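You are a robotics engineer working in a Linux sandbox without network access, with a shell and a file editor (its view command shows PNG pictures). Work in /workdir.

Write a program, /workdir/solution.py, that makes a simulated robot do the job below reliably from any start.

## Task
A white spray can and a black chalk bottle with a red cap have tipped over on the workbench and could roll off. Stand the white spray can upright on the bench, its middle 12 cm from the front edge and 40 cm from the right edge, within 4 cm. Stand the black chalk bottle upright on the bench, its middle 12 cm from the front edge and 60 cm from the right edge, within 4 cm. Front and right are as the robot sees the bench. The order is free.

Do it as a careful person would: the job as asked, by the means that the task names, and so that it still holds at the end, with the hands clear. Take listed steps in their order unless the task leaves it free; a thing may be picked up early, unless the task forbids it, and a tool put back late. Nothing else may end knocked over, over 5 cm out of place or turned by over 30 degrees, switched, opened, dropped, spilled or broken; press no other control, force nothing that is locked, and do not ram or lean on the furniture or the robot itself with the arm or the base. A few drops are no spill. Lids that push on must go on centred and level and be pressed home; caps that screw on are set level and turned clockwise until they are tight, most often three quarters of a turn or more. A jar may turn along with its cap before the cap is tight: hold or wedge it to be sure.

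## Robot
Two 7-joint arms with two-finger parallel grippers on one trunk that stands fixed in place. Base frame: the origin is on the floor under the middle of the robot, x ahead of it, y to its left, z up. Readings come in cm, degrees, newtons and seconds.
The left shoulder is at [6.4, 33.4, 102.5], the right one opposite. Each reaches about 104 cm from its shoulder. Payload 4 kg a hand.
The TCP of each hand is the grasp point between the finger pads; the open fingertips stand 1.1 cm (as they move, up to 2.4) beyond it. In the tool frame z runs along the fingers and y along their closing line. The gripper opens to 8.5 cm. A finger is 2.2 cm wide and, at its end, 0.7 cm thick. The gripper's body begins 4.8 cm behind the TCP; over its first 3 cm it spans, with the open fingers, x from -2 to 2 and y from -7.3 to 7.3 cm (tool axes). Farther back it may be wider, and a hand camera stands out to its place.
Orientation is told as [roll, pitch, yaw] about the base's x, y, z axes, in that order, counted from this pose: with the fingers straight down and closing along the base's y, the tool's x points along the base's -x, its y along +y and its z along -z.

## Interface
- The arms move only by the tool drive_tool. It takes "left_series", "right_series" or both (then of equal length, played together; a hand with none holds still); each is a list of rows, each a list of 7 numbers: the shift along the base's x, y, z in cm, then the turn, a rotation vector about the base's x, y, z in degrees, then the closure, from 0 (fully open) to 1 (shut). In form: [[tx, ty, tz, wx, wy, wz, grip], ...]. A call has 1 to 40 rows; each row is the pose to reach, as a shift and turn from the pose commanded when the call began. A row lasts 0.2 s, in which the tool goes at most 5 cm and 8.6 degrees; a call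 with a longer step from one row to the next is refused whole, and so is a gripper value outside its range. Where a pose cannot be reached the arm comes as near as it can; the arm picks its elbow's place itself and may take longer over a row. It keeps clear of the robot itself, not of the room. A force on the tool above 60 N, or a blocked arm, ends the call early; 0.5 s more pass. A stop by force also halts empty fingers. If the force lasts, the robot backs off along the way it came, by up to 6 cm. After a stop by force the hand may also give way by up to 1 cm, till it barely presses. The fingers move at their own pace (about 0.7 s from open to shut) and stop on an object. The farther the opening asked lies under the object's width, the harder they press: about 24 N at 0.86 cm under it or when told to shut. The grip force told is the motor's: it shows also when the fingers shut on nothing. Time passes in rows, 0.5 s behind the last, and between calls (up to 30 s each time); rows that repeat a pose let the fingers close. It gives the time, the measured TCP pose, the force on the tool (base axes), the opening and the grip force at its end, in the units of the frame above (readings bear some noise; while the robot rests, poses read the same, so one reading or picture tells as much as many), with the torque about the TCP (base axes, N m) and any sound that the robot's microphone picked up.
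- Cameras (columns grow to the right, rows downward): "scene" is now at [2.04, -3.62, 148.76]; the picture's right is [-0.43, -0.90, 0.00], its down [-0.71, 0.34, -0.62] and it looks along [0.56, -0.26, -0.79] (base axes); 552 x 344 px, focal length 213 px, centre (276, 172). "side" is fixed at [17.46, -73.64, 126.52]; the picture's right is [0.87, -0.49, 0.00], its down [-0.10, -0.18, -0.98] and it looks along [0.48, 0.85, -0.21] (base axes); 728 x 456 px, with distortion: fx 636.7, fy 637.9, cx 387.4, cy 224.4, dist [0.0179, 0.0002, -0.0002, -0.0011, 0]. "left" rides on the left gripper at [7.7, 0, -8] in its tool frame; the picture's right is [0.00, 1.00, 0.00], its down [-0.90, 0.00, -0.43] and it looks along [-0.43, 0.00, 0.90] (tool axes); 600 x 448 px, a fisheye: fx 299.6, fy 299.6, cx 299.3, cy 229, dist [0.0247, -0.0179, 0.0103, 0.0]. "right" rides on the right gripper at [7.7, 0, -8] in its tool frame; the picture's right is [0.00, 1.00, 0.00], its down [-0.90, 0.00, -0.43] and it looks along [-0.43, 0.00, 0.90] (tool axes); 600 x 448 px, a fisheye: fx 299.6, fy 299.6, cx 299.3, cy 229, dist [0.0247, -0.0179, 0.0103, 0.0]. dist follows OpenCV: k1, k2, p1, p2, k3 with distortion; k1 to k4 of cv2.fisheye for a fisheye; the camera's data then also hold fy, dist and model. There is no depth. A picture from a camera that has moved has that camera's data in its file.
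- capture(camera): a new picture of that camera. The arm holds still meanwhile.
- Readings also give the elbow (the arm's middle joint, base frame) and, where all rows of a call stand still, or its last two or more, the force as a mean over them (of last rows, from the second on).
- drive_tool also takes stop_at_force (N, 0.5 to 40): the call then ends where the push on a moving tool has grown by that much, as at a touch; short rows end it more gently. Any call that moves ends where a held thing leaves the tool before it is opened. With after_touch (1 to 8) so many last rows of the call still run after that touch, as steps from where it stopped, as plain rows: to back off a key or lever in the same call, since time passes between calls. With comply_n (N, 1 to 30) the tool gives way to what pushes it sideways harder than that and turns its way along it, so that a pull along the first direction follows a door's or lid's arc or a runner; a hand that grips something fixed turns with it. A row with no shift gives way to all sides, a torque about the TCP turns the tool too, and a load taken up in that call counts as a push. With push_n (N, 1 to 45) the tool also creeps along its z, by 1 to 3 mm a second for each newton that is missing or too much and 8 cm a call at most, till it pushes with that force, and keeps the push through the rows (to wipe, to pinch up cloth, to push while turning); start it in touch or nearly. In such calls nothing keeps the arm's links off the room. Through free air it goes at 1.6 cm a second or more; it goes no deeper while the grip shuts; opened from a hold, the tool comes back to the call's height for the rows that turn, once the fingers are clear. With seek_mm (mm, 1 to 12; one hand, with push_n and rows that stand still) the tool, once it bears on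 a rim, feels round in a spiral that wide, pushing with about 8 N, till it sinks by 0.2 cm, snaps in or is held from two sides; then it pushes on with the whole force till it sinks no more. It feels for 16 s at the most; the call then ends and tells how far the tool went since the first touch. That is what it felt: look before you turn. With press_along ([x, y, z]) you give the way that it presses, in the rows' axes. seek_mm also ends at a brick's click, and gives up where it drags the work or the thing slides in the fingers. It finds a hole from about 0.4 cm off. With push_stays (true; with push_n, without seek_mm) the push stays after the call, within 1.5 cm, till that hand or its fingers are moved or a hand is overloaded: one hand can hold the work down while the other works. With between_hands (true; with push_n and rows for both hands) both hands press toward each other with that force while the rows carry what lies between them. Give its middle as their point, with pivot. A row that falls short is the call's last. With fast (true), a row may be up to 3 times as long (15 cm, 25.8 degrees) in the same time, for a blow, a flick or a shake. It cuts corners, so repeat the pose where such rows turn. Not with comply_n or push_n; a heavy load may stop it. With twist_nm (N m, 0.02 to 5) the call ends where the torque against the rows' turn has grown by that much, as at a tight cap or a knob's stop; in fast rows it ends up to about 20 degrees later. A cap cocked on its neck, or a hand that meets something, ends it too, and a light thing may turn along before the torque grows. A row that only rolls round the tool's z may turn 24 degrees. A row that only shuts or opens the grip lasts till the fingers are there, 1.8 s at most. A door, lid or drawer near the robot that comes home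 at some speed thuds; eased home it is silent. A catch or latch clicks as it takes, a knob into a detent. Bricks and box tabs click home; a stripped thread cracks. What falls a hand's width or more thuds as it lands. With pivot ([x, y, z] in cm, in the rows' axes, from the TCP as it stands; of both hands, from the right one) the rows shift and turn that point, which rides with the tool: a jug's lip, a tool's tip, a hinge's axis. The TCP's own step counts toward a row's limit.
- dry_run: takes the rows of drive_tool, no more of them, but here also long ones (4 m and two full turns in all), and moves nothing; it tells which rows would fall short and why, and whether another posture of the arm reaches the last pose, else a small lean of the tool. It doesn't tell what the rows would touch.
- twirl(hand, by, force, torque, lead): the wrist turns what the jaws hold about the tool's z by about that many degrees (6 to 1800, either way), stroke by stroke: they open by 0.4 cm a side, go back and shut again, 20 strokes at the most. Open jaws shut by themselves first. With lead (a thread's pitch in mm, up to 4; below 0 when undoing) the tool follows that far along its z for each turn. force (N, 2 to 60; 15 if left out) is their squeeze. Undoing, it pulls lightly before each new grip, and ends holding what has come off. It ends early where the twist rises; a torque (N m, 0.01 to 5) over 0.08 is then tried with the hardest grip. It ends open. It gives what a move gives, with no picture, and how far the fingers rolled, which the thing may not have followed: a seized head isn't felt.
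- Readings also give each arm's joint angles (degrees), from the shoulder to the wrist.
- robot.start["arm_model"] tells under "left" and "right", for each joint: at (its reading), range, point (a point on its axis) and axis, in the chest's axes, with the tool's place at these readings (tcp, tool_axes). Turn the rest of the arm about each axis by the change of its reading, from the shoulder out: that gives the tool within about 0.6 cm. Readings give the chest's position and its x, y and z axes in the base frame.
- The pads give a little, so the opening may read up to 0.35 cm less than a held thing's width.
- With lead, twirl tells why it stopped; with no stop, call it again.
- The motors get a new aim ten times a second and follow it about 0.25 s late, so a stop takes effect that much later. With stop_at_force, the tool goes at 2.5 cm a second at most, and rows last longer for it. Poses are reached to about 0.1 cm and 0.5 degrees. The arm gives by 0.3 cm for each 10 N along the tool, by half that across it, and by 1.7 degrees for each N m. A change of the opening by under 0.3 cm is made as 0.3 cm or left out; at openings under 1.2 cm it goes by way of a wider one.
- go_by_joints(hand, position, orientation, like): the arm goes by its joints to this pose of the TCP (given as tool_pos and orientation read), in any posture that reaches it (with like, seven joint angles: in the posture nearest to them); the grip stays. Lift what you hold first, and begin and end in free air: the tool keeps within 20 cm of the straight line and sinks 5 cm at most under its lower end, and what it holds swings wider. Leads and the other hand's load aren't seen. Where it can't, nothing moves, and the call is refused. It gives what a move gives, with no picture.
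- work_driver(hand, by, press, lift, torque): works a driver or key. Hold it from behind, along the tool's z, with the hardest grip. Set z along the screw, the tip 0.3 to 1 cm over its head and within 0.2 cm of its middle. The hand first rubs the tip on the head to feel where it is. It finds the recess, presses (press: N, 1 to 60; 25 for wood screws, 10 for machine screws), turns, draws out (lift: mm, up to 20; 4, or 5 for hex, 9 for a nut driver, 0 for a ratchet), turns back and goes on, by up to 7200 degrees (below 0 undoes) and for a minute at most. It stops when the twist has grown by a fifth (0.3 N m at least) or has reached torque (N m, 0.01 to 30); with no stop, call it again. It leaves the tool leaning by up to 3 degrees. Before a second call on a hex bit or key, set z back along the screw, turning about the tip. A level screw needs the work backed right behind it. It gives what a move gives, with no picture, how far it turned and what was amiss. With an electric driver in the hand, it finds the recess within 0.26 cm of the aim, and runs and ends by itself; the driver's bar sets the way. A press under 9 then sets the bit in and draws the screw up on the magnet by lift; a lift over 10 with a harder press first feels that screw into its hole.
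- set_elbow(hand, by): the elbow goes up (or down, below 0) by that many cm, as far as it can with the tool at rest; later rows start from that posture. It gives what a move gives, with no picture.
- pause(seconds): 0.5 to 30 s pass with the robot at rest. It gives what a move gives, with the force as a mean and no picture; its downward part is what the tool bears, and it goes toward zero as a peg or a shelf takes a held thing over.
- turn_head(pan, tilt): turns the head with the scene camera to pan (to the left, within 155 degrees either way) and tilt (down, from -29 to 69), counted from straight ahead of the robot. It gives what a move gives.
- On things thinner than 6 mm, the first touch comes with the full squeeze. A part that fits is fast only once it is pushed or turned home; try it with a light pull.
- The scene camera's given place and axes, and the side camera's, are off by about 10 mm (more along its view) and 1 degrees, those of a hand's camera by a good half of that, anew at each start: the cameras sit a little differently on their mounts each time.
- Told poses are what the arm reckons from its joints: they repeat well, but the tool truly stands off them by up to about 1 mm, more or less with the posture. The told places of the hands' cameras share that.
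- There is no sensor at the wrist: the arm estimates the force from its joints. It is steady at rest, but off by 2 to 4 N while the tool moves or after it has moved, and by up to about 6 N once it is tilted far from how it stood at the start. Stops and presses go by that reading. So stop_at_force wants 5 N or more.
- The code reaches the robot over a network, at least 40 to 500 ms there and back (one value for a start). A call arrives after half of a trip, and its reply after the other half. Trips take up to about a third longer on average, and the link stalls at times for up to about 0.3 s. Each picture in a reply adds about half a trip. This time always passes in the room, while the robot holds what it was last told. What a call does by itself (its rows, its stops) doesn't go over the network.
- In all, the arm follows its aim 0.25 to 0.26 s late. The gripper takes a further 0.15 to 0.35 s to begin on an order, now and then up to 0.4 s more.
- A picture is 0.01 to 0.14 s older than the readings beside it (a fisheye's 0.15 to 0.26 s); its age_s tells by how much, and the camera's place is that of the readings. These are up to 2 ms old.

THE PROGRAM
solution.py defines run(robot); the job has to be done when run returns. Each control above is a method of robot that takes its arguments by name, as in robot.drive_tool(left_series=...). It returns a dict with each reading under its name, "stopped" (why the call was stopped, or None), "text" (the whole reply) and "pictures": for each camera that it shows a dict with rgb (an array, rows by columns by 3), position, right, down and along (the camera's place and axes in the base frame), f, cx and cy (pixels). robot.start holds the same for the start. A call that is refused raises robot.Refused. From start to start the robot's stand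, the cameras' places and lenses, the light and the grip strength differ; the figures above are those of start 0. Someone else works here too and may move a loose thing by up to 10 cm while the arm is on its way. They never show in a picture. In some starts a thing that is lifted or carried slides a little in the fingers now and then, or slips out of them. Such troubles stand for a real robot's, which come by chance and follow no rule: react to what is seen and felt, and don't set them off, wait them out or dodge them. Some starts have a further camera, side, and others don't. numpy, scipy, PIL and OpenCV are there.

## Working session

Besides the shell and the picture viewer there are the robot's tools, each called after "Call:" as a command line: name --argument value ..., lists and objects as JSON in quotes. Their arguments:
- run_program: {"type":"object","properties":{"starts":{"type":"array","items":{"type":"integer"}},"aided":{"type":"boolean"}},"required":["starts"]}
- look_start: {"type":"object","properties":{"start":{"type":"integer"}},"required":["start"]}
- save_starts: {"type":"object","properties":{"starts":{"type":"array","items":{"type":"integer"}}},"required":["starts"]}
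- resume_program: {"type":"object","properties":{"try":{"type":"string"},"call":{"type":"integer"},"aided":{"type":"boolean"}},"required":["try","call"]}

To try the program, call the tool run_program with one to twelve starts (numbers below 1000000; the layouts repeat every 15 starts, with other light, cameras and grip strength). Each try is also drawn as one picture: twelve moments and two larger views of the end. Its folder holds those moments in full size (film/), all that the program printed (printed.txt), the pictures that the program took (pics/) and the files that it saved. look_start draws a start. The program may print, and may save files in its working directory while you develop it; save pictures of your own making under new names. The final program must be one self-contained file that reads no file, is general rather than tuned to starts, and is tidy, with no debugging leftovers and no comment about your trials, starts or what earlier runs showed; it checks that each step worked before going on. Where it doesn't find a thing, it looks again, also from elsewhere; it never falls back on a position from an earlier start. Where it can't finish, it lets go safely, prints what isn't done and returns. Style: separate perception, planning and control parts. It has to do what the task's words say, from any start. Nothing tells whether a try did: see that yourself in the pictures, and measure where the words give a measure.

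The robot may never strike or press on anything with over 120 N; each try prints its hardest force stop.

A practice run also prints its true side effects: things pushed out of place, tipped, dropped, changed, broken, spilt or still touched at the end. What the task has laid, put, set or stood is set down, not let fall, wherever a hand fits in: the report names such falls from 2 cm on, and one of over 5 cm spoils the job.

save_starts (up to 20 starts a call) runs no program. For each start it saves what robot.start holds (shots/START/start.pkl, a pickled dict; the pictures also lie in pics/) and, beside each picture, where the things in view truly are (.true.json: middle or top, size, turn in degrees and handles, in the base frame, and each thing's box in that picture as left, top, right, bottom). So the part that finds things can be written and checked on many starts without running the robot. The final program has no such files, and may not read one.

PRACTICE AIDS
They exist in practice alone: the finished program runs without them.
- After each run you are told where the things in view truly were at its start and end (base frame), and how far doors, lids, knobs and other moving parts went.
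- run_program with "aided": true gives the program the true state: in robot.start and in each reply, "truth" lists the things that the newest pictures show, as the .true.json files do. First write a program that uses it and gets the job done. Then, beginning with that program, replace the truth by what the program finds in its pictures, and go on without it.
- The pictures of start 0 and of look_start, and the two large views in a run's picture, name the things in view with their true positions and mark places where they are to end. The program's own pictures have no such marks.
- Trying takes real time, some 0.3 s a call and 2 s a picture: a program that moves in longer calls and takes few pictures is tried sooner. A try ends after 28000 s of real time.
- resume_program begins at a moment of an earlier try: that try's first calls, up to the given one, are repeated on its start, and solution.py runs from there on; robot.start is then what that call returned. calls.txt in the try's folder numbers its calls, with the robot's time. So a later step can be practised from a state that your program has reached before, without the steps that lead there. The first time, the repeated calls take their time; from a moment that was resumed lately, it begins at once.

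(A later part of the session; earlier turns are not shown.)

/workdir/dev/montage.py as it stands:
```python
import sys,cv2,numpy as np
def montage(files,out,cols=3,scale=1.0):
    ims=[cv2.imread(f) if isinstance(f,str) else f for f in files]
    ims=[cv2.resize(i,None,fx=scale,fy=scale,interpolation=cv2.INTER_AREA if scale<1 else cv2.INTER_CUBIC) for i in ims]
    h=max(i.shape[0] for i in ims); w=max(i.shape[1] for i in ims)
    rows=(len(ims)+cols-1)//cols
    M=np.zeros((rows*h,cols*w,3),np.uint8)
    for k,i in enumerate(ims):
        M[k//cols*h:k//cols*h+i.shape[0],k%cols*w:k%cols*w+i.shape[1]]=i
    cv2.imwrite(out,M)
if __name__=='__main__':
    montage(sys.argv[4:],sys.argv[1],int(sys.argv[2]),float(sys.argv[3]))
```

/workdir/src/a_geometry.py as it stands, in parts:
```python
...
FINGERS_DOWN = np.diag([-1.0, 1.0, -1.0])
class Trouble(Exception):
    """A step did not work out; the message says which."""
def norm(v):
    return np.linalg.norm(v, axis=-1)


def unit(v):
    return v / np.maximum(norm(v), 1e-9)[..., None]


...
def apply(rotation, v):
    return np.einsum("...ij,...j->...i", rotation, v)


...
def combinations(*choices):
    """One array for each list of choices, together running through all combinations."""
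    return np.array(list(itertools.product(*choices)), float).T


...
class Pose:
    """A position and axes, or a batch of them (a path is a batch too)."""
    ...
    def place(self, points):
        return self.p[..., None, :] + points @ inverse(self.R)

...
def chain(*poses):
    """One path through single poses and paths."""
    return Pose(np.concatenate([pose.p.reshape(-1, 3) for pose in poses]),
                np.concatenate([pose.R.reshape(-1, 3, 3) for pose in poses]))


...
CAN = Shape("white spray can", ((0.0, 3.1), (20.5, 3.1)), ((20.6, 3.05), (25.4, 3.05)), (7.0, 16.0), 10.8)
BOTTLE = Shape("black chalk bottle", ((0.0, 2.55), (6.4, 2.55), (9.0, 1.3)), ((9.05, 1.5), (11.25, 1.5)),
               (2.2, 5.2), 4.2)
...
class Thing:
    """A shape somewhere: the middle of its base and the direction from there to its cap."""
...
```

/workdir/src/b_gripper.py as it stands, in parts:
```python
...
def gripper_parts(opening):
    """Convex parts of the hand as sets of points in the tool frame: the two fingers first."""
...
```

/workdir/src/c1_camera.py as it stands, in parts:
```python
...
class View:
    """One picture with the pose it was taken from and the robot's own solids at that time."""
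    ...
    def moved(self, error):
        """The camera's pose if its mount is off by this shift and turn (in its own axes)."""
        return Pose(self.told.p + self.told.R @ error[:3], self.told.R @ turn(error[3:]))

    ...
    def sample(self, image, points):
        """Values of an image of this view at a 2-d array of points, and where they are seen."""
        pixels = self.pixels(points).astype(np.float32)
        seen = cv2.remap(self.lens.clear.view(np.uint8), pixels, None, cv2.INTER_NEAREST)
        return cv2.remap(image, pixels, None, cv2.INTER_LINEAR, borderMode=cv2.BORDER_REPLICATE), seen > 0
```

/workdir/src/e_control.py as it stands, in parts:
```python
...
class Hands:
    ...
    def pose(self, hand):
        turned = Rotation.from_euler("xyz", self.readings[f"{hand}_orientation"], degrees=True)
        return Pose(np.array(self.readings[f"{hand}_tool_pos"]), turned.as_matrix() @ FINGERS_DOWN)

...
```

Call:
run_program --starts '[0]' --aided true

```text
start 0: the program ran to its end; ended at 87 s after 44 calls; force stops 0; side effects: none; picture: runs/004_start0/film.png
truly, at the start (base frame, cm): fly spray can middle [72.3, -5.7, 91.1], turned 39.0 degrees; assembly bench top [87.0, 30.0, 88.0], turned 90.0 degrees; chalk bottle middle [80.2, 8.4, 90.5], turned -159.0 degrees; floor offcut middle [65.0, -25.0, 88.9], turned 90.0 degrees; fly spray cap middle [65.3, 3.0, 91.1], turned 39.0 degrees; floor offcut middle [59.0, 17.0, 88.9], turned 90.0 degrees
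truly, at the end (base frame, cm): fly spray can middle [72.3, -5.7, 91.1], turned 39.0 degrees; assembly bench top [87.0, 30.0, 88.0], turned 90.0 degrees; chalk bottle middle [80.2, 8.4, 90.5], turned -159.0 degrees; waste elbow middle [69.6, 17.4, 90.3], turned 89.0 degrees; floor offcut middle [59.0, 17.0, 88.9], turned 90.0 degrees; fly spray cap middle [65.3, 3.0, 91.1], turned 39.0 degrees; dowel middle [86.5, 25.0, 92.7], slid to 0.0 (shut 0.0, open 1.4); dowel middle [86.4, 9.0, 92.7], slid to 0.0 (shut 0.0, open 1.4); chalk bottle cap middle [81.8, 3.9, 90.5], turned -159.0 degrees; dowelled rail middle [86.5, 17.0, 89.6], turned 90.0 degrees; second old screw head middle [85.3, -4.0, 91.5], turned to -0.0 degrees (shut 0.0, open 360.0); carpenter pencil middle [96.1, 7.5, 88.4], turned 98.0 degrees; cam lock middle [91.0, 43.0, 89.1], turned to 0.0 degrees (shut 0.0, open 180.0); old batten middle [86.0, -14.0, 89.7], turned 94.0 degrees; drawer side middle [89.0, 49.0, 88.8], turned -90.0 degrees
truly, parts that move: dowel slides from 0 (shut) to 14 (open) mm: 0 at the start, 0 to 0 on the way, 0 at the end; bench impact driver chuck turns from 0 (shut) to 360 (open) degrees: -0 at the start, -0 to -0 on the way, -0 at the end; bench impact driver trigger slides from 0 (shut) to 7 (open) mm: -0 at the start, -0 to -0 on the way, -0 at the end; bench impact driver direction switch slides from -4 (shut) to 4 (open) mm: 4 at the start, 4 to 4 on the way, 4 at the end; bench drill chuck turns from 0 (shut) to 360 (open) degrees: -0 at the start, -0 to -0 on the way, -0 at the end; first old screw head turns from 0 (shut) to 360 (open) degrees: -0 at the start, -0 to -0 on the way, -0 at the end; bench drill direction switch slides from -4 (shut) to 4 (open) mm: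 4 at the start, 4 to 4 on the way, 4 at the end; bench drill trigger slides from 0 (shut) to 7 (open) mm: -0 at the start, -0 to -0 on the way, -0 at the end
left True [  3. -12.  -1.  86.  -1.  77.   2.] [4.4, -12.5, 0.5, 86.7, -0.9, 77.0, 1.7]
right True [  3. -12.  -1.  86.  -0.  77.   0.] [4.2, -12.3, -0.5, 86.5, 0.1, 77.2, -0.1]
left None True [ 14.   9. -15.  66.   3.  85. -53.] [ 33.   8.   9.  68.  -2.  85. -49.] 19.3
left None True [ -2.  12. -18.  68.   5.  69.  31.] [ 7. 11. -6. 69.  1. 69. 34.] 23.1
left None True [-15.  13.   4.  61.  -1.  86. -33.] [-13.  13.   6.  61.  -2.  86. -32.] 27.6
left None True [-19. -17.   6.  96.   4.  66.  26.] [-32. -17.  -2.  96.  -2.  66.  31.] 31.1
right None True [ 14.   9. -16.  67.   3.  84. -54.] [ 34.   8.   9.  68.  -2.  85. -50.] 34.5
right None True [ -2.  12. -18.  68.   6.  69.  30.] [ 7. 11. -6. 69.  2. 69. 33.] 38.4
right None True [-15.  13.   4.  62.  -1.  85. -34.] [-13.  13.   7.  61.  -2.  86. -33.] 42.9
right None True [-18. -17.   6.  97.   5.  66.  23.] [-31. -17.  -2.  96.  -1.  66.  29.] 46.3
left None True [ 19.  43. -24.  43.  19.  74.  -7.] [28. 41.  1. 43. -1. 73.  1.] 51.6
left None True [  6.  15. -30.  96.  16.  34. -12.] [29. 13. -1. 97. -1. 33.  1.] 54.3
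left None True [  6.  34. -23.  59.  16.  67.  -9.] [17. 31.  0. 60. -1. 66.  1.] 57.2
left None True [ 29.  35. -30.  59.  20.  68. -11.] [43. 32.  0. 60. -1. 66.  1.] 60.8
left None True [ 12.  37. -38.  56.  24.  70.  39.] [25. 33. -9. 57.  3. 68. 50.] 63.9
left None True [  8.  44. -23.  46.  18.  71.  -8.] [16. 41.  1. 47. -1. 69.  1.] 67.6
left None True [ -6.  28. -22.  73.  14.  58.  -9.] [ 8. 26.  0. 73. -0. 58.  1.] 70.2
left None True [  3.  20. -27.  95.  20.  31. -15.] [23. 17. -1. 96. -0. 30.  1.] 73.2
left None True [ 18.  46. -25.  41.  21.  73.  -8.] [27. 44.  1. 42. -1. 71.  1.] 75.9
left None True [ -6.  18. -26.  96.  17.  31. -14.] [14. 16. -1. 97. -0. 29.  1.] 78.8
7.5 7.52
6.5 6.54
5 5.05
8.5 8.51
```

Call:
run_program --starts '[1,2,15,16,22]' --aided true

```text
start 1: the program ran to its end; ended at 72 s after 44 calls; force stops 0; side effects: none; picture: runs/005_start1/film.png
truly, at the start (base frame, cm): fly spray can middle [77.3, 4.3, 91.1], turned 39.0 degrees; chalk bottle middle [85.2, 18.5, 90.5], turned -159.0 degrees; floor offcut middle [64.0, 27.0, 88.9], turned 90.0 degrees; fly spray cap middle [70.3, 13.0, 91.1], turned 39.0 degrees
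truly, at the end (base frame, cm): fly spray can middle [77.3, 4.3, 91.1], turned 39.0 degrees; assembly bench top [92.0, 40.0, 88.0], turned 90.0 degrees; chalk bottle middle [85.2, 18.5, 90.5], turned -159.0 degrees; fly spray cap middle [70.3, 13.0, 91.1], turned 39.0 degrees; waste elbow middle [74.5, 27.5, 90.3], turned 89.0 degrees; chalk bottle cap middle [86.8, 14.0, 90.5], turned -159.0 degrees; floor offcut middle [64.0, 27.0, 88.9], turned 90.0 degrees; dowel middle [91.4, 19.1, 92.7], slid to 0.0 (shut 0.0, open 1.4); second old screw head middle [90.3, 6.0, 91.5], turned to -0.0 degrees (shut 0.0, open 360.0); dowelled rail middle [91.4, 27.1, 89.6], turned 90.0 degrees; old batten middle [91.0, -4.0, 89.7], turned 94.0 degrees; dowel middle [91.5, 35.1, 92.7], slid to 0.0 (shut 0.0, open 1.4); floor offcut middle [70.0, -15.0, 88.9], turned 90.0 degrees; carpenter pencil middle [101.1, 17.5, 88.4], turned 98.0 degrees; cross-head screwdriver middle [79.3, -12.3, 89.2], turned 110.0 degrees; first old screw head middle [91.7, -13.9, 91.5], turned to -0.0 degrees (shut 0.0, open 360.0)
truly, parts that move: dowel slides from 0 (shut) to 14 (open) mm: 0 at the start, 0 to 0 on the way, 0 at the end; bench impact driver chuck turns from 0 (shut) to 360 (open) degrees: -0 at the start, -0 to -0 on the way, -0 at the end; bench drill chuck turns from 0 (shut) to 360 (open) degrees: -0 at the start, -0 to -0 on the way, -0 at the end; bench drill direction switch slides from -4 (shut) to 4 (open) mm: 4 at the start, 4 to 4 on the way, 4 at the end; bench drill trigger slides from 0 (shut) to 7 (open) mm: -0 at the start, -0 to -0 on the way, -0 at the end; second old screw head turns from 0 (shut) to 360 (open) degrees: -0 at the start, -0 to -0 on the way, -0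 at the end; first old screw head turns from 0 (shut) to 360 (open) degrees: -0 at the start, -0 to -0 on the way, -0 at the end; cam lock turns from 0 (shut) to 180 (open) degrees: 0 at the start, 0 to 0 on the way, 0 at the end
left True [  3. -12.  -1.  86.  -1.  77.   2.] [0.9, -12.2, -1.9, 86.3, -1.9, 77.4, 2.8]
right True [  3. -12.  -1.  86.  -1.  77.   2.] [2.2, -12.1, -1.1, 86.2, -1.3, 77.5, 2.1]
left None True [ 12.   9. -19.  67.   4.  85. -54.] [ 33.   8.   9.  68.  -2.  85. -49.] 18.6
left None True [ -4.  12. -21.  68.   7.  69.  31.] [ 7. 11. -6. 69.  1. 69. 34.] 21.9
left None True [-17.  13.   1.  62.  -0.  85. -33.] [-13.  13.   6.  61.  -2.  86. -32.] 25.6
left None True [-19. -17.   6.  96.   3.  67.  26.] [-32. -17.  -2.  96.  -2.  66.  31.] 28.4
right None True [ 13.   9. -17.  67.   4.  84. -54.] [ 33.   8.   9.  68.  -2.  85. -49.] 30.9
right None True [ -4.  12. -20.  68.   6.  69.  31.] [ 7. 11. -6. 69.  1. 69. 34.] 34.1
right None True [-16.  13.   2.  62.  -1.  86. -33.] [-13.  13.   6.  61.  -2.  86. -32.] 38.0
right None True [-18. -17.   7.  96.   4.  67.  26.] [-32. -17.  -2.  96.  -2.  66.  31.] 40.8
left None True [ 13.  39. -21.  50.  16.  71.  -7.] [22. 37.  1. 50. -1. 70.  1.] 44.8
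left None True [  0.  14. -23.  96.  11.  34.  -8.] [18. 13. -1. 96. -1. 33.  1.] 46.7
left None True [ 20.  31. -27.  64.  18.  66. -11.] [34. 28.  0. 65. -0. 63.  1.] 48.9
left None True [ -0.  37. -19.  52.  14.  69.  -6.] [ 9. 36.  1. 52. -1. 69.  1.] 51.7
left None True [ -1.  26. -38.  73.  18.  63.  40.] [ 15.  22. -10.  73.   2.  62.  51.] 54.8
left None True [  3.  46. -18.  40.  14.  73.  -5.] [10. 44.  1. 41. -1. 71.  1.] 57.8
left None True [-10.  34. -18.  62.  13.  63.  -7.] [-1. 33.  0. 62. -1. 62.  1.] 59.8
left None True [ -2.  21. -21.  92.  16.  32. -13.] [12. 19. -1. 93. -0. 31.  1.] 62.0
left None True [ 16.  45. -22.  42.  18.  72.  -6.] [23. 43.  1. 43. -1. 71.  1.] 64.2
left None True [  6.  38. -23.  56.  17.  66.  -9.] [16. 37.  1. 56. -1. 65.  1.] 66.2
7.5 7.53
6.5 6.51
5 5.03
8.5 8.5

start 2: the program ran to its end; ended at 91 s after 44 calls; force stops 0; side effects: none; picture: runs/005_start2/film.png
truly, at the start (base frame, cm): fly spray can middle [77.3, -0.7, 91.1], turned 39.0 degrees; assembly bench top [92.0, 35.0, 88.0], turned 90.0 degrees; chalk bottle middle [85.2, 13.5, 90.5], turned -159.0 degrees; floor offcut middle [64.0, 22.0, 88.9], turned 90.0 degrees; fly spray cap middle [70.3, 8.0, 91.1], turned 39.0 degrees; waste elbow middle [74.5, 22.5, 90.3], turned 89.0 degrees
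truly, at the end (base frame, cm): fly spray can middle [77.3, -0.7, 91.1], turned 39.0 degrees; assembly bench top [92.0, 35.0, 88.0], turned 90.0 degrees; chalk bottle middle [85.2, 13.5, 90.5], turned -159.0 degrees; fly spray cap middle [70.3, 8.0, 91.1], turned 39.0 degrees; waste elbow middle [74.5, 22.5, 90.3], turned 89.0 degrees; chalk bottle cap middle [86.8, 9.0, 90.5], turned -159.0 degrees; floor offcut middle [64.0, 22.0, 88.9], turned 90.0 degrees; dowel middle [91.4, 14.1, 92.7], slid to 0.0 (shut 0.0, open 1.4); second old screw head middle [90.3, 1.0, 91.5], turned to -0.0 degrees (shut 0.0, open 360.0); dowelled rail middle [91.4, 22.1, 89.6], turned 90.0 degrees; old batten middle [91.0, -9.0, 89.7], turned 94.0 degrees; dowel middle [91.5, 30.1, 92.7], slid to 0.0 (shut 0.0, open 1.4); floor offcut middle [70.0, -20.0, 88.9], turned 90.0 degrees; carpenter pencil middle [101.1, 12.5, 88.4], turned 98.0 degrees; cross-head screwdriver middle [79.3, -17.3, 89.2], turned 110.0 degrees; first old screw head middle [91.7, -18.9, 91.5], turned to -0.0 degrees (shut 0.0, open 360.0)
truly, parts that move: dowel slides from 0 (shut) to 14 (open) mm: 0 at the start, 0 to 0 on the way, 0 at the end; bench impact driver chuck turns from 0 (shut) to 360 (open) degrees: -0 at the start, -0 to -0 on the way, -0 at the end; bench impact driver trigger slides from 0 (shut) to 7 (open) mm: -0 at the start, -0 to -0 on the way, -0 at the end; bench drill chuck turns from 0 (shut) to 360 (open) degrees: -0 at the start, -0 to -0 on the way, -0 at the end; first old screw head turns from 0 (shut) to 360 (open) degrees: -0 at the start, -0 to -0 on the way, -0 at the end; bench drill direction switch slides from -4 (shut) to 4 (open) mm: 4 at the start, 4 to 4 on the way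, 4 at the end; bench drill trigger slides from 0 (shut) to 7 (open) mm: -0 at the start, -0 to -0 on the way, -0 at the end; second old screw head turns from 0 (shut) to 360 (open) degrees: -0 at the start, -0 to -0 on the way, -0 at the end
left True [  3. -12.  -1.  86.  -1.  77.   2.] [1.8, -12.4, -1.3, 86.7, -1.6, 76.9, 2.5]
right True [  3. -12.  -1.  86.  -1.  77.   1.] [3.2, -12.4, -0.8, 86.6, -0.5, 77.0, 0.7]
left None True [ 13.   9. -18.  66.   4.  85. -54.] [ 33.   8.   9.  67.  -2.  85. -49.] 19.6
left None True [ -4.  12. -20.  68.   5.  69.  32.] [ 7. 11. -6. 69.  1. 69. 34.] 23.9
left None True [-17.  13.   2.  61.  -1.  86. -33.] [-13.  13.   6.  61.  -2.  86. -32.] 28.5
left None True [-18. -18.   7.  97.   3.  66.  26.] [-32. -17.  -2.  96.  -2.  66.  32.] 32.1
right None True [ 14.   9. -16.  67.   4.  84. -54.] [ 33.   8.   9.  68.  -2.  85. -50.] 35.9
right None True [ -3.  12. -19.  68.   6.  69.  31.] [ 7. 11. -6. 69.  2. 69. 34.] 39.9
right None True [-16.  13.   3.  61.  -1.  86. -34.] [-13.  13.   6.  61.  -2.  86. -33.] 44.5
right None True [-16. -17.   7.  96.   5.  66.  24.] [-31. -17.  -2.  96.  -1.  66.  30.] 48.1
left None True [ 18.  48. -20.  31.  17.  80.  -4.] [23. 46.  1. 33. -1. 78.  1.] 53.4
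left None True [  4.  17. -25.  93.  15.  35. -11.] [23. 15. -1. 93. -0. 34.  1.] 56.4
left None True [ 22.  40. -24.  49.  18.  71.  -8.] [32. 38.  1. 49. -1. 70.  1.] 59.2
left None True [  4.  39. -21.  49.  16.  71.  -7.] [12. 37.  1. 50. -1. 70.  1.] 62.4
left None True [  5.  30. -37.  67.  21.  66.  39.] [ 20.  26. -10.  68.   3.  64.  50.] 66.2
left None True [  7.  48. -20.  37.  17.  74.  -6.] [13. 46.  1. 37. -1. 73.  1.] 70.1
left None True [ -7.  34. -19.  62.  14.  63.  -8.] [ 3. 33.  0. 62. -1. 62.  1.] 73.1
left None True [  2.  23. -22.  90.  17.  33. -13.] [17. 21. -1. 90. -0. 31.  1.] 76.2
left None True [ 20.  49. -23.  34.  20.  75.  -6.] [27. 48.  1. 34. -1. 75.  1.] 79.3
left None True [ 10.  41. -23.  50.  18.  68.  -8.] [20. 39.  1. 51. -1. 67.  1.] 82.1
7.5 7.51
6.5 6.53
5 5.04
8.5 8.53

start 15: the program ran to its end; ended at 84 s after 44 calls; force stops 0; side effects: none; picture: runs/005_start15/film.png
truly, at the start (base frame, cm): fly spray can middle [72.3, -5.7, 91.1], turned 39.0 degrees; assembly bench top [87.0, 30.0, 88.0], turned 90.0 degrees; chalk bottle middle [80.2, 8.5, 90.5], turned -159.0 degrees; floor offcut middle [59.0, 17.0, 88.9], turned 90.0 degrees; fly spray cap middle [65.3, 3.0, 91.1], turned 39.0 degrees; waste elbow middle [69.5, 17.5, 90.3], turned 89.0 degrees; floor offcut middle [65.0, -25.0, 88.9], turned 90.0 degrees
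truly, at the end (base frame, cm): fly spray can middle [72.3, -5.7, 91.1], turned 39.0 degrees; assembly bench top [87.0, 30.0, 88.0], turned 90.0 degrees; chalk bottle middle [80.2, 8.5, 90.5], turned -159.0 degrees; waste elbow middle [69.5, 17.5, 90.3], turned 89.0 degrees; floor offcut middle [59.0, 17.0, 88.9], turned 90.0 degrees; fly spray cap middle [65.3, 3.0, 91.1], turned 39.0 degrees; dowel middle [86.5, 25.1, 92.7], slid to 0.0 (shut 0.0, open 1.4); dowel middle [86.4, 9.1, 92.7], slid to 0.0 (shut 0.0, open 1.4); chalk bottle cap middle [81.8, 4.0, 90.5], turned -159.0 degrees; dowelled rail middle [86.4, 17.1, 89.6], turned 90.0 degrees; second old screw head middle [85.3, -4.0, 91.5], turned to -0.0 degrees (shut 0.0, open 360.0); carpenter pencil middle [96.1, 7.5, 88.4], turned 98.0 degrees; cam lock middle [91.0, 43.0, 89.1], turned to 0.0 degrees (shut 0.0, open 180.0); old batten middle [86.0, -14.0, 89.7], turned 94.0 degrees; drawer side middle [89.0, 49.0, 88.8], turned -90.0 degrees
truly, parts that move: dowel slides from 0 (shut) to 14 (open) mm: 0 at the start, 0 to 0 on the way, 0 at the end; bench impact driver chuck turns from 0 (shut) to 360 (open) degrees: -0 at the start, -0 to -0 on the way, -0 at the end; bench impact driver trigger slides from 0 (shut) to 7 (open) mm: -0 at the start, -0 to -0 on the way, -0 at the end; bench impact driver direction switch slides from -4 (shut) to 4 (open) mm: 4 at the start, 4 to 4 on the way, 4 at the end; bench drill chuck turns from 0 (shut) to 360 (open) degrees: -0 at the start, -0 to -0 on the way, -0 at the end; first old screw head turns from 0 (shut) to 360 (open) degrees: -0 at the start, -0 to -0 on the way, -0 at the end; second old screw head turns from 0 (shut) to 360 (open) degrees: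 -0 at the start, -0 to -0 on the way, -0 at the end; bench drill direction switch slides from -4 (shut) to 4 (open) mm: 4 at the start, 4 to 4 on the way, 4 at the end
left True [  3. -12.  -1.  86.  -1.  77.   2.] [0.6, -12.2, -2.1, 86.4, -1.8, 77.2, 2.6]
right True [  3. -12.  -1.  86.  -0.  77.  -0.] [4.3, -12.3, -0.3, 86.5, 0.1, 77.2, -0.4]
left None True [ 12.   9. -19.  67.   4.  85. -53.] [ 33.   8.   9.  68.  -2.  85. -49.] 18.9
left None True [ -4.  12. -21.  68.   6.  69.  31.] [ 7. 11. -6. 69.  1. 69. 34.] 22.5
left None True [-17.  13.   1.  62.  -1.  86. -33.] [-13.  13.   6.  61.  -2.  86. -32.] 26.7
left None True [-19. -17.   6.  97.   3.  66.  26.] [-32. -17.  -2.  96.  -2.  66.  32.] 30.1
right None True [ 14.   9. -16.  66.   4.  85. -54.] [ 34.   8.   9.  68.  -2.  85. -50.] 33.2
right None True [ -2.  12. -18.  68.   5.  69.  31.] [ 7. 11. -6. 69.  2. 69. 33.] 36.9
right None True [-15.  13.   4.  62.  -1.  86. -34.] [-13.  13.   7.  61.  -2.  86. -33.] 41.1
right None True [-18. -17.   6.  96.   4.  66.  24.] [-31. -17.  -2.  96.  -1.  66.  29.] 44.3
left None True [ 25.  45. -28.  36.  25.  79. -58.] [ 37.  43.   9.  38.  -6.  77. -48.] 49.6
left None True [ -3.  17. -43.  96.  25.  35. -20.] [29. 13. -1. 97. -1. 33.  1.] 52.6
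left None True [ -1.  36. -37.  59.  26.  69. -14.] [17. 31.  0. 60. -1. 66.  1.] 55.4
left None True [ 24.  37. -42.  58.  30.  70. -16.] [43. 32.  0. 60. -1. 66.  1.] 58.6
left None True [  7.  40. -51.  55.  35.  74.  33.] [25. 33. -9. 57.  3. 68. 50.] 61.5
left None True [  3.  46. -37.  46.  30.  73. -12.] [16. 41.  1. 47. -1. 69.  1.] 65.0
left None True [-14.  31. -37.  73.  24.  60. -16.] [ 7. 26. -0. 73. -0. 58.  1.] 67.5
left None True [ -6.  22. -40.  95.  30.  34. -24.] [22. 17. -1. 96. -0. 30.  1.] 70.2
left None True [ 14.  48. -37.  41.  31.  74. -11.] [26. 44.  1. 42. -1. 71.  1.] 73.4
left None True [-13.  21. -38.  96.  28.  33. -23.] [14. 16. -1. 97. -1. 29.  1.] 76.9
7.5 7.52
6.5 6.53
5 5.04
8.5 8.51

start 16: the program ran to its end; ended at 75 s after 44 calls; force stops 0; side effects: none; picture: runs/005_start16/film.png
truly, at the start (base frame, cm): fly spray can middle [77.3, 4.3, 91.1], turned 39.0 degrees; assembly bench top [92.0, 40.0, 88.0], turned 90.0 degrees; chalk bottle middle [85.2, 18.4, 90.5], turned -159.0 degrees; floor offcut middle [70.0, -15.0, 88.9], turned 90.0 degrees; fly spray cap middle [70.3, 13.0, 91.1], turned 39.0 degrees; floor offcut middle [64.0, 27.0, 88.9], turned 90.0 degrees
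truly, at the end (base frame, cm): fly spray can middle [77.3, 4.3, 91.1], turned 39.0 degrees; assembly bench top [92.0, 40.0, 88.0], turned 90.0 degrees; chalk bottle middle [85.2, 18.4, 90.5], turned -159.0 degrees; fly spray cap middle [70.3, 13.0, 91.1], turned 39.0 degrees; waste elbow middle [74.6, 27.4, 90.3], turned 89.0 degrees; chalk bottle cap middle [86.8, 13.9, 90.5], turned -159.0 degrees; floor offcut middle [64.0, 27.0, 88.9], turned 90.0 degrees; dowel middle [91.4, 19.0, 92.7], slid to 0.0 (shut 0.0, open 1.4); second old screw head middle [90.3, 6.0, 91.5], turned to -0.0 degrees (shut 0.0, open 360.0); dowelled rail middle [91.5, 27.0, 89.6], turned 90.0 degrees; old batten middle [91.0, -4.0, 89.7], turned 94.0 degrees; dowel middle [91.5, 35.0, 92.7], slid to 0.0 (shut 0.0, open 1.4); floor offcut middle [70.0, -15.0, 88.9], turned 90.0 degrees; carpenter pencil middle [101.1, 17.5, 88.4], turned 98.0 degrees; cross-head screwdriver middle [79.3, -12.3, 89.2], turned 110.0 degrees; first old screw head middle [91.7, -14.0, 91.5], turned to -0.0 degrees (shut 0.0, open 360.0)
truly, parts that move: dowel slides from 0 (shut) to 14 (open) mm: 0 at the start, 0 to 0 on the way, 0 at the end; bench impact driver chuck turns from 0 (shut) to 360 (open) degrees: -0 at the start, -0 to -0 on the way, -0 at the end; bench drill chuck turns from 0 (shut) to 360 (open) degrees: -0 at the start, -0 to -0 on the way, -0 at the end; bench drill trigger slides from 0 (shut) to 7 (open) mm: -0 at the start, -0 to -0 on the way, -0 at the end; bench drill direction switch slides from -4 (shut) to 4 (open) mm: 4 at the start, 4 to 4 on the way, 4 at the end; second old screw head turns from 0 (shut) to 360 (open) degrees: -0 at the start, -0 to -0 on the way, -0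 at the end; first old screw head turns from 0 (shut) to 360 (open) degrees: -0 at the start, -0 to -0 on the way, -0 at the end; cam lock turns from 0 (shut) to 180 (open) degrees: 0 at the start, 0 to 0 on the way, 0 at the end
left True [  3. -12.  -1.  86.  -1.  77.   2.] [4.2, -12.1, 0.0, 86.2, -0.4, 77.5, 1.2]
right True [  3. -12.  -1.  86.  -1.  77.   2.] [1.6, -12.3, -1.7, 86.5, -1.3, 77.2, 2.3]
left None True [ 14.   8. -16.  68.   3.  84. -53.] [ 33.   8.   9.  68.  -2.  85. -49.] 18.3
left None True [ -2.  12. -18.  68.   5.  69.  32.] [ 7. 11. -6. 69.  1. 69. 34.] 21.6
left None True [-15.  13.   4.  62.  -2.  86. -33.] [-13.  13.   6.  61.  -2.  86. -32.] 25.5
left None True [-19. -17.   6.  97.   4.  66.  25.] [-32. -17.  -2.  96.  -2.  66.  31.] 28.4
right None True [ 12.   9. -18.  67.   4.  84. -54.] [ 33.   8.   9.  68.  -2.  85. -50.] 30.9
right None True [ -4.  12. -20.  68.   6.  69.  31.] [ 7. 11. -6. 69.  1. 69. 34.] 34.2
right None True [-17.  13.   1.  62.  -1.  85. -33.] [-13.  13.   6.  61.  -2.  86. -32.] 38.3
right None True [-18. -17.   6.  97.   4.  66.  26.] [-32. -17.  -1.  96.  -2.  66.  32.] 41.2
left None True [ 12.  40. -19.  47.  15.  72.  -6.] [20. 39.  1. 47. -1. 71.  1.] 45.4
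left None True [  1.  14. -22.  96.  10.  34.  -8.] [18. 13. -1. 97. -1. 33.  1.] 47.4
left None True [ 20.  30. -26.  65.  17.  64. -10.] [34. 28.  0. 66. -0. 63.  1.] 49.8
left None True [  6.  50. -16.  20.  14. 102.  -3.] [  9.  48.   2.  23.  -2. 101.   1.] 52.8
left None True [  4.  34. -32.  58.  20.  69.  41.] [15. 32. -9. 59.  3. 67. 50.] 55.9
left None True [  4.  45. -16.  41.  13.  72.  -5.] [10. 44.  1. 42. -1. 71.  1.] 59.3
left None True [ -9.  34. -17.  62.  12.  63.  -7.] [-1. 33.  0. 62. -1. 62.  1.] 61.6
left None True [ -1.  20. -19.  93.  15.  31. -12.] [12. 19. -1. 93. -0. 31.  1.] 63.9
left None True [ 16.  45. -20.  42.  17.  72.  -6.] [23. 43.  1. 43. -1. 71.  1.] 66.2
left None True [  7.  38. -19.  56.  14.  65.  -6.] [16. 36.  1. 56. -1. 65.  1.] 68.1
7.5 7.52
6.5 6.53
5 5.04
8.5 8.51

start 22: the program ran to its end; ended at 74 s after 44 calls; force stops 0; side effects: none; picture: runs/005_start22/film.png
truly, at the start (base frame, cm): fly spray can middle [77.3, 4.3, 91.1], turned 39.0 degrees; assembly bench top [92.0, 40.0, 88.0], turned 90.0 degrees; chalk bottle middle [85.2, 18.5, 90.5], turned -159.0 degrees; floor offcut middle [70.0, -15.0, 88.9], turned 90.0 degrees; cross-head screwdriver middle [79.3, -12.3, 89.2], turned 110.0 degrees
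truly, at the end (base frame, cm): fly spray can middle [77.3, 4.3, 91.1], turned 39.0 degrees; assembly bench top [92.0, 40.0, 88.0], turned 90.0 degrees; chalk bottle middle [85.2, 18.5, 90.5], turned -159.0 degrees; fly spray cap middle [70.3, 13.0, 91.1], turned 39.0 degrees; waste elbow middle [74.5, 27.5, 90.3], turned 89.0 degrees; chalk bottle cap middle [86.8, 14.0, 90.5], turned -159.0 degrees; floor offcut middle [64.0, 27.0, 88.9], turned 90.0 degrees; dowel middle [91.4, 19.1, 92.7], slid to 0.0 (shut 0.0, open 1.4); second old screw head middle [90.3, 6.0, 91.5], turned to -0.0 degrees (shut 0.0, open 360.0); dowelled rail middle [91.4, 27.1, 89.6], turned 90.0 degrees; old batten middle [91.0, -4.0, 89.7], turned 94.0 degrees; dowel middle [91.5, 35.1, 92.7], slid to 0.0 (shut 0.0, open 1.4); floor offcut middle [70.0, -15.0, 88.9], turned 90.0 degrees; carpenter pencil middle [101.1, 17.5, 88.4], turned 98.0 degrees; cross-head screwdriver middle [79.3, -12.3, 89.2], turned 110.0 degrees; first old screw head middle [91.7, -13.9, 91.5], turned to -0.0 degrees (shut 0.0, open 360.0)
truly, parts that move: dowel slides from 0 (shut) to 14 (open) mm: 0 at the start, 0 to 0 on the way, 0 at the end; bench impact driver chuck turns from 0 (shut) to 360 (open) degrees: -0 at the start, -0 to -0 on the way, -0 at the end; bench drill chuck turns from 0 (shut) to 360 (open) degrees: -0 at the start, -0 to -0 on the way, -0 at the end; bench drill direction switch slides from -4 (shut) to 4 (open) mm: 4 at the start, 4 to 4 on the way, 4 at the end; bench drill trigger slides from 0 (shut) to 7 (open) mm: -0 at the start, -0 to -0 on the way, -0 at the end; second old screw head turns from 0 (shut) to 360 (open) degrees: -0 at the start, -0 to -0 on the way, -0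 at the end; first old screw head turns from 0 (shut) to 360 (open) degrees: -0 at the start, -0 to -0 on the way, -0 at the end; cam lock turns from 0 (shut) to 180 (open) degrees: 0 at the start, 0 to 0 on the way, 0 at the end
left True [  3. -12.  -1.  86.  -1.  77.   2.] [1.2, -12.1, -1.8, 86.2, -1.5, 77.4, 2.3]
right True [  3. -12.  -1.  86.  -1.  77.   2.] [1.9, -12.1, -1.4, 86.2, -1.3, 77.4, 2.6]
left None True [ 12.   9. -18.  67.   4.  84. -54.] [ 33.   8.   9.  67.  -2.  85. -49.] 18.6
left None True [ -4.  12. -21.  68.   7.  69.  30.] [ 7. 11. -6. 69.  1. 69. 34.] 21.8
left None True [-17.  12.   1.  62.  -1.  85. -33.] [-13.  13.   6.  61.  -2.  86. -32.] 25.6
left None True [-19. -17.   6.  96.   4.  66.  26.] [-32. -17.  -2.  96.  -2.  66.  31.] 28.4
right None True [ 12.   9. -18.  67.   4.  85. -54.] [ 33.   8.   9.  68.  -2.  85. -49.] 31.0
right None True [ -4.  12. -20.  68.   6.  69.  31.] [ 7. 11. -6. 69.  1. 69. 34.] 34.4
right None True [-16.  13.   2.  61.  -1.  86. -33.] [-13.  13.   6.  61.  -2.  86. -32.] 38.2
right None True [-18. -17.   7.  96.   3.  66.  26.] [-32. -17.  -2.  96.  -2.  66.  32.] 41.0
left None True [ 13.  40. -19.  46.  15.  72.  -6.] [20. 39.  1. 47. -1. 71.  1.] 45.3
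left None True [  1.  14. -23.  96.  10.  33.  -7.] [18. 13. -1. 96. -1. 33.  1.] 47.5
left None True [ 20.  31. -26.  64.  17.  65. -10.] [34. 28.  0. 65. -0. 63.  1.] 49.8
left None True [  0.  37. -18.  52.  12.  69.  -6.] [ 9. 36.  1. 52. -1. 69.  1.] 52.6
left None True [  4.  35. -33.  58.  21.  69.  40.] [15. 32. -9. 58.  3. 67. 50.] 55.6
left None True [  4.  46. -17.  40.  14.  72.  -5.] [10. 44.  1. 41. -1. 71.  1.] 58.7
left None True [-10.  34. -18.  62.  13.  62.  -7.] [-1. 33.  0. 62. -1. 62.  1.] 60.8
left None True [ -2.  21. -21.  92.  16.  32. -13.] [12. 19. -1. 93. -0. 31.  1.] 63.2
left None True [ 16.  45. -22.  43.  18.  71.  -7.] [23. 44.  1. 43. -1. 71.  1.] 65.3
left None True [  6.  38. -23.  55.  17.  66.  -8.] [16. 37.  1. 56. -1. 65.  1.] 67.2
7.5 7.52
6.5 6.52
5 5.04
8.5 8.51
```

```bash
cd /workdir; ls runs; python3 - <<'E'
import pickle,sys,glob
sys.path.insert(0,'dev')
from montage import montage
L=pickle.load(open(glob.glob('runs/*_start1/log.pkl')[0],'rb'))['log']
montage([l['picture']['rgb'][...,::-1] for l in L],'dev/m1.png',5,0.6)
E
```

```text
003_start0
004_start0
005_start1
005_start15
005_start16
005_start2
005_start22
```

View /workdir/dev/m1.png

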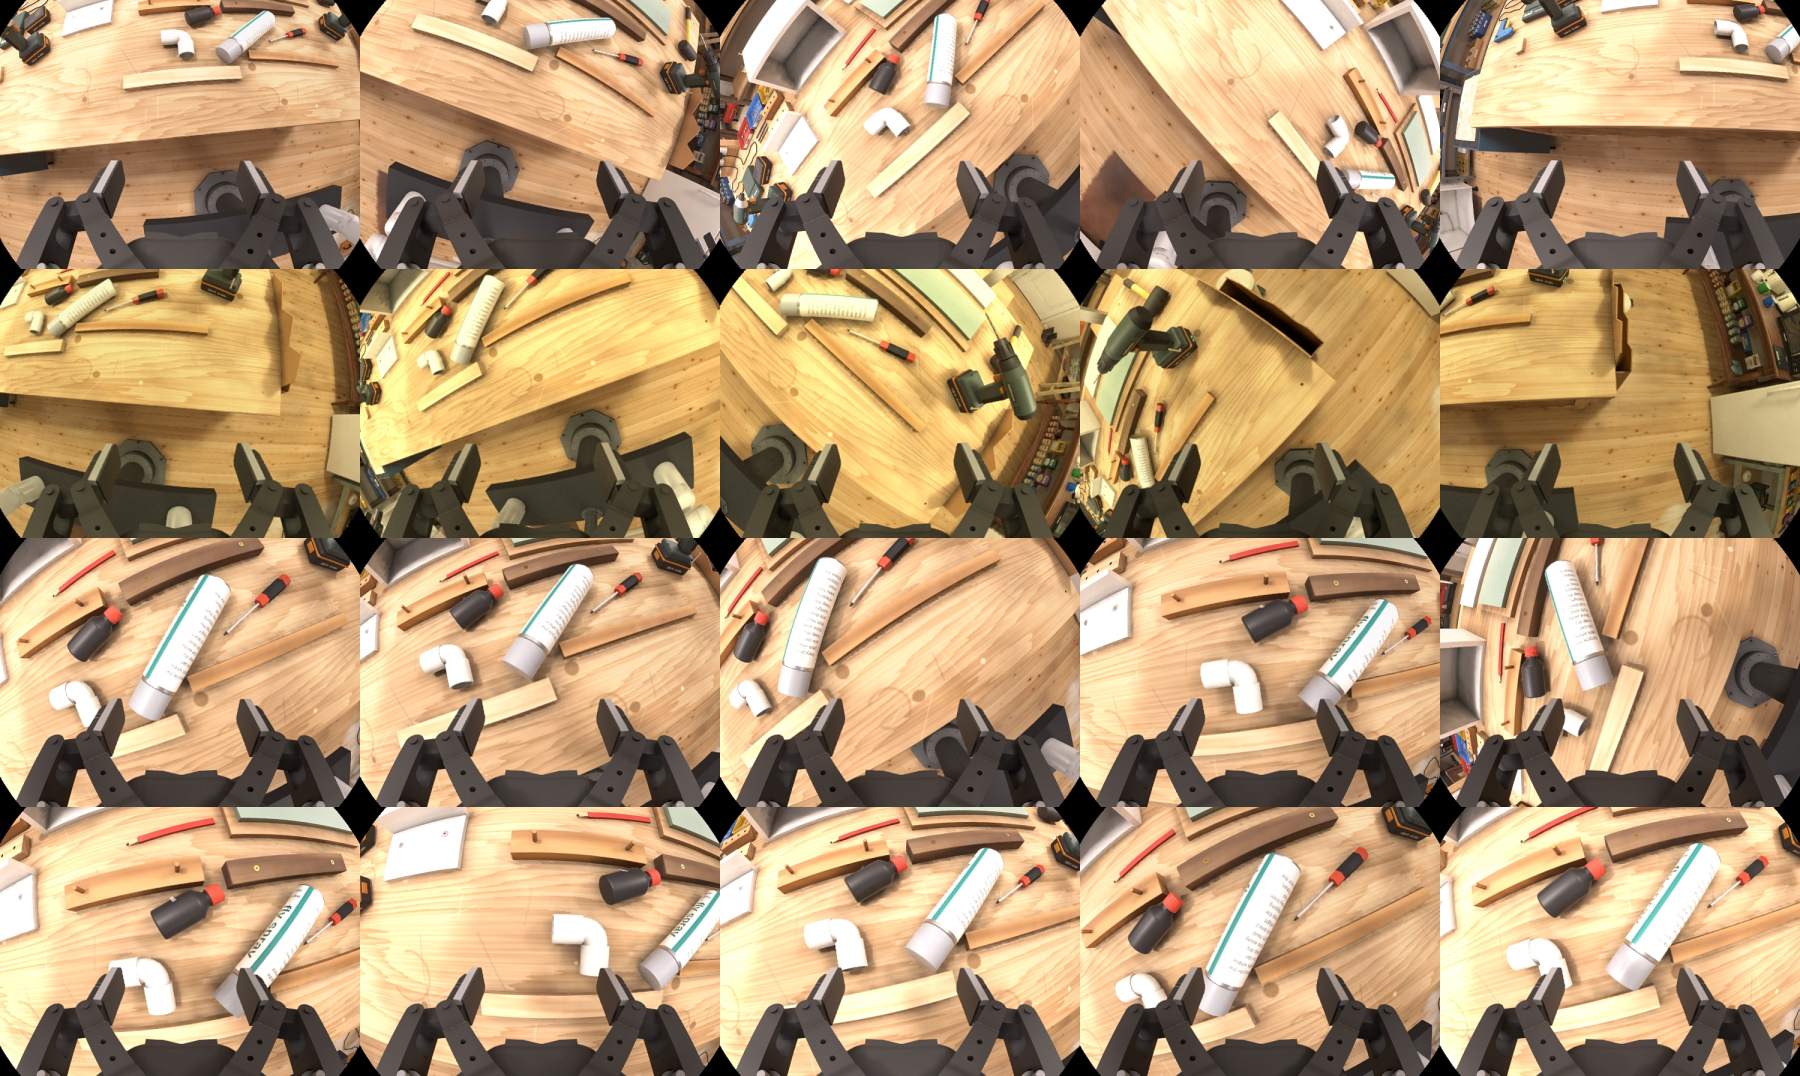

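```bash
cd /workdir/src; cat > c2_calib.py <<'E'

def flat_grid(low, high, cell, height):
    """Points of a level grid; rows run along x and columns along y."""
    x, y = np.meshgrid(np.arange(low[0], high[0], cell), np.arange(low[1], high[1], cell), indexing="ij")
    return np.stack([x, y, np.full_like(x, height)], -1)


def blur(image, sigma):
    return cv2.GaussianBlur(image, (0, 0), sigma)


def texture(rgb, seen, sigma):
    """Local contrast of the brightness, free of exposure and soft shadows."""
    bright = np.log(rgb @ np.float32([0.2, 0.4, 0.4]) + 12)
    weight = seen.astype(np.float32)
    cover = blur(weight, sigma) + 1e-4
    detail = (bright - blur(bright * weight, sigma) / cover) * weight
    return detail / np.sqrt(blur(detail ** 2, sigma) / cover + 0.006 ** 2)


def match_marks(views):
    """Marks seen in two views, as rows of (view, view) and of (ray, ray) in the cameras' axes."""
    finder, found = cv2.SIFT_create(2500, contrastThreshold=0.02, edgeThreshold=15), []
    for view in views:
        eye = view.pose.p
        grid = flat_grid(eye - 62, eye + 62, 0.2, eye[2] - 45)
        rgb, seen = view.sample(view.rgb, grid)
        image = np.clip(128 + 45 * texture(rgb, seen, 8), 0, 255).astype(np.uint8)
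        marks, traits = finder.detectAndCompute(image, cv2.erode(seen.view(np.uint8), np.ones((13, 13))))
        places = grid[0, 0] + np.array([[m.pt[1] - 0.25, m.pt[0] - 0.25, 0] for m in marks]).reshape(-1, 3) * 0.2
        found.append((unit(places - eye) @ view.pose.R, np.radians([m.angle for m in marks]), traits))
    pairs, rays = [], []
    for (i, (rays_i, angles_i, traits_i)), (j, (rays_j, angles_j, traits_j)) in itertools.combinations(enumerate(found), 2):
        if min(len(rays_i), len(rays_j)) < 2 or not 5 < norm(views[i].pose.p - views[j].pose.p) < 60:
            continue
        for best, second in cv2.BFMatcher().knnMatch(traits_i, traits_j, k=2):
            aligned = np.cos(angles_i[best.queryIdx] - angles_j[best.trainIdx]) > 0.95
            if aligned and best.distance < 0.8 * second.distance:
                pairs.append((i, j))
                rays.append((rays_i[best.queryIdx], rays_j[best.trainIdx]))
    return np.array(pairs, int).reshape(-1, 2), np.array(rays).reshape(-1, 2, 3)


def calibrate(views):
    """The bench's height and each camera's mount error, from marks on the bench that views share."""
    cameras = sorted({view.camera for view in views})
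    pairs, rays = match_marks(views)

    def mismatch(unknown, use):
        errors = dict(zip(cameras, unknown[1:].reshape(-1, 6)))
        poses = chain(*(view.moved(errors[view.camera]) for view in views))[pairs[use]]
        lines = apply(poses.R, rays[use])
        hits = poses.p + lines * ((unknown[0] - poses.p[..., 2]) / lines[..., 2])[..., None]
        return (hits[:, 0] - hits[:, 1])[:, :2]

    told = np.zeros(6 * len(cameras))
    heights = np.arange(45.0, min(view.pose.p[2] for view in views) - 15, 0.5)
    votes = [(norm(mismatch(np.r_[height, told], slice(None))) < 1.2).sum() for height in heights]
    unknown = np.r_[heights[np.argmax(votes)], told]
    spread = np.tile([0.6] * 3 + [0.012] * 3, len(cameras))
    for limit in (2.5, 1.0, 0.4, 0.25):
        use = norm(mismatch(unknown, slice(None))) < limit
        if use.sum() < 40:
            raise Trouble("the bench top is not in sight")
        unknown = optimize.least_squares(
            lambda u: np.r_[mismatch(u, use).ravel(), 0.1 * u[1:] / spread], unknown, loss="cauchy", f_scale=limit / 3).x
    print(len(pairs),use.sum(),norm(mismatch(unknown,use)).mean().round(3)) #DEBUG
    return unknown[0], dict(zip(cameras, unknown[1:].reshape(-1, 6)))

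E
cat > ../dev/common.py <<'E'
import pickle,glob,time,sys
sys.path.insert(0,'/workdir/dev')
from montage import montage
for f in sorted(glob.glob('/workdir/src/[a-e]*.py')): exec(compile(open(f).read(),f,'exec'))
np.set_printoptions(precision=2,suppress=True,linewidth=170)
def rpose(r,h): return Pose(np.array(r[h+'_tool_pos']),Rotation.from_euler('xyz',r[h+'_orientation'],degrees=True).as_matrix()@FINGERS_DOWN)
def load(path):
    D=pickle.load(open(path,'rb'))
    for l in D['log']:
        h=l['camera']; r=l['readings']
        l['view']=View(h,l['picture'],[rpose(r,h).place(p) for p in gripper_parts(r[h+'_opening'])[:5]])
    D['truth']={t['name']+(str(t['size'][0]) if 'offcut' in t['name'] else ''):t for l in D['log'] for t in l['truth']}
    return D
LOGS=sorted(glob.glob('/workdir/runs/00[45]_*/log.pkl'))
def true_things(tr):
    out={}
    for sh,n,c,h in ((CAN,'fly spray can','fly spray cap',11.8),(BOTTLE,'chalk bottle','chalk bottle cap',5.35)):
        y=np.radians(tr[n]['yaw']); a=np.array([-np.sin(y),np.cos(y),0]); out[sh.name]=Thing(sh,np.array(tr[n]['centre'])-a*h,a)
    return out
E
cat > ../dev/t_cal.py <<'E'
from common import *
for p in LOGS:
    D=load(p); print(p)
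    for sel in (10,20):
        V=[l['view'] for l in D['log'][:sel]]
        t=time.time(); z,e=calibrate(V); print(round(z,2),{k:(v*[1,1,1,57.3,57.3,57.3]) for k,v in e.items()},round(time.time()-t,1))
        if sel==10: pickle.dump((z,e),open(p.replace('log.pkl','cal.pkl'),'wb'))
E
cd ../dev; python3 t_cal.py
```

```text
/workdir/runs/004_start0/log.pkl
4127 1855 0.122
88.14 {'left': array([ 0.03,  0.04,  0.79,  0.22, -0.11, -0.48]), 'right': array([ 0.11,  0.38,  0.78, -0.28,  0.47,  0.07])} 2.8
13804 5336 0.123
88.1 {'left': array([ 0.  ,  0.03,  0.85,  0.21, -0.08, -0.46]), 'right': array([ 0.11,  0.39,  0.81, -0.29,  0.49,  0.06])} 9.6
/workdir/runs/005_start1/log.pkl
7735 4419 0.108
88.11 {'left': array([ 0.11,  0.67, -1.34,  0.16, -0.25, -0.18]), 'right': array([ 0.39, -0.43, -0.92, -0.55, -0.26,  0.65])} 2.8
25426 12440 0.129
88.16 {'left': array([-0.02,  0.69, -1.39,  0.12, -0.12, -0.17]), 'right': array([ 0.42, -0.41, -1.  , -0.55, -0.26,  0.63])} 9.6
/workdir/runs/005_start15/log.pkl
7448 4681 0.1
88.14 {'left': array([-0.02,  0.24,  0.36, -0.05,  0.32,  0.23]), 'right': array([ 0.34,  0.14, -0.75,  0.15,  0.14, -0.19])} 3.1
23557 13143 0.102
88.14 {'left': array([-0.05,  0.27,  0.43, -0.01,  0.34,  0.24]), 'right': array([ 0.33,  0.12, -0.75,  0.15,  0.16, -0.19])} 9.1
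/workdir/runs/005_start16/log.pkl
5602 2667 0.121
88.04 {'left': array([ 0.54,  0.28, -0.38,  0.51,  0.2 , -0.42]), 'right': array([ 0.16,  0.17,  1.  ,  0.35,  0.05, -0.07])} 2.9
19751 8628 0.125
88.17 {'left': array([ 0.4 ,  0.25, -0.5 ,  0.39,  0.33, -0.42]), 'right': array([ 0.18,  0.22,  0.87,  0.33,  0.06, -0.05])} 10.3
/workdir/runs/005_start2/log.pkl
6225 3150 0.111
87.92 {'left': array([ 0.02,  0.39,  0.67, -0.04, -0.53,  0.03]), 'right': array([-0.09,  0.12, -0.72,  0.09,  0.6 , -0.1 ])} 3.1
23046 11582 0.109
88.04 {'left': array([-0.01,  0.42,  0.58, -0.04, -0.52,  0.03]), 'right': array([-0.06,  0.17, -0.81,  0.11,  0.56, -0.09])} 11.6
/workdir/runs/005_start22/log.pkl
5436 2329 0.129
87.93 {'left': array([ 0.47,  0.41,  0.33,  0.14, -0.38,  0.01]), 'right': array([ 0.17, -0.15,  0.28, -0.09, -0.55, -0.35])} 2.9
17690 6167 0.14
87.85 {'left': array([ 0.29,  0.4 ,  0.34,  0.03, -0.22,  0.05]), 'right': array([ 0.1 , -0.05,  0.25, -0.1 , -0.44, -0.32])} 9.8
```

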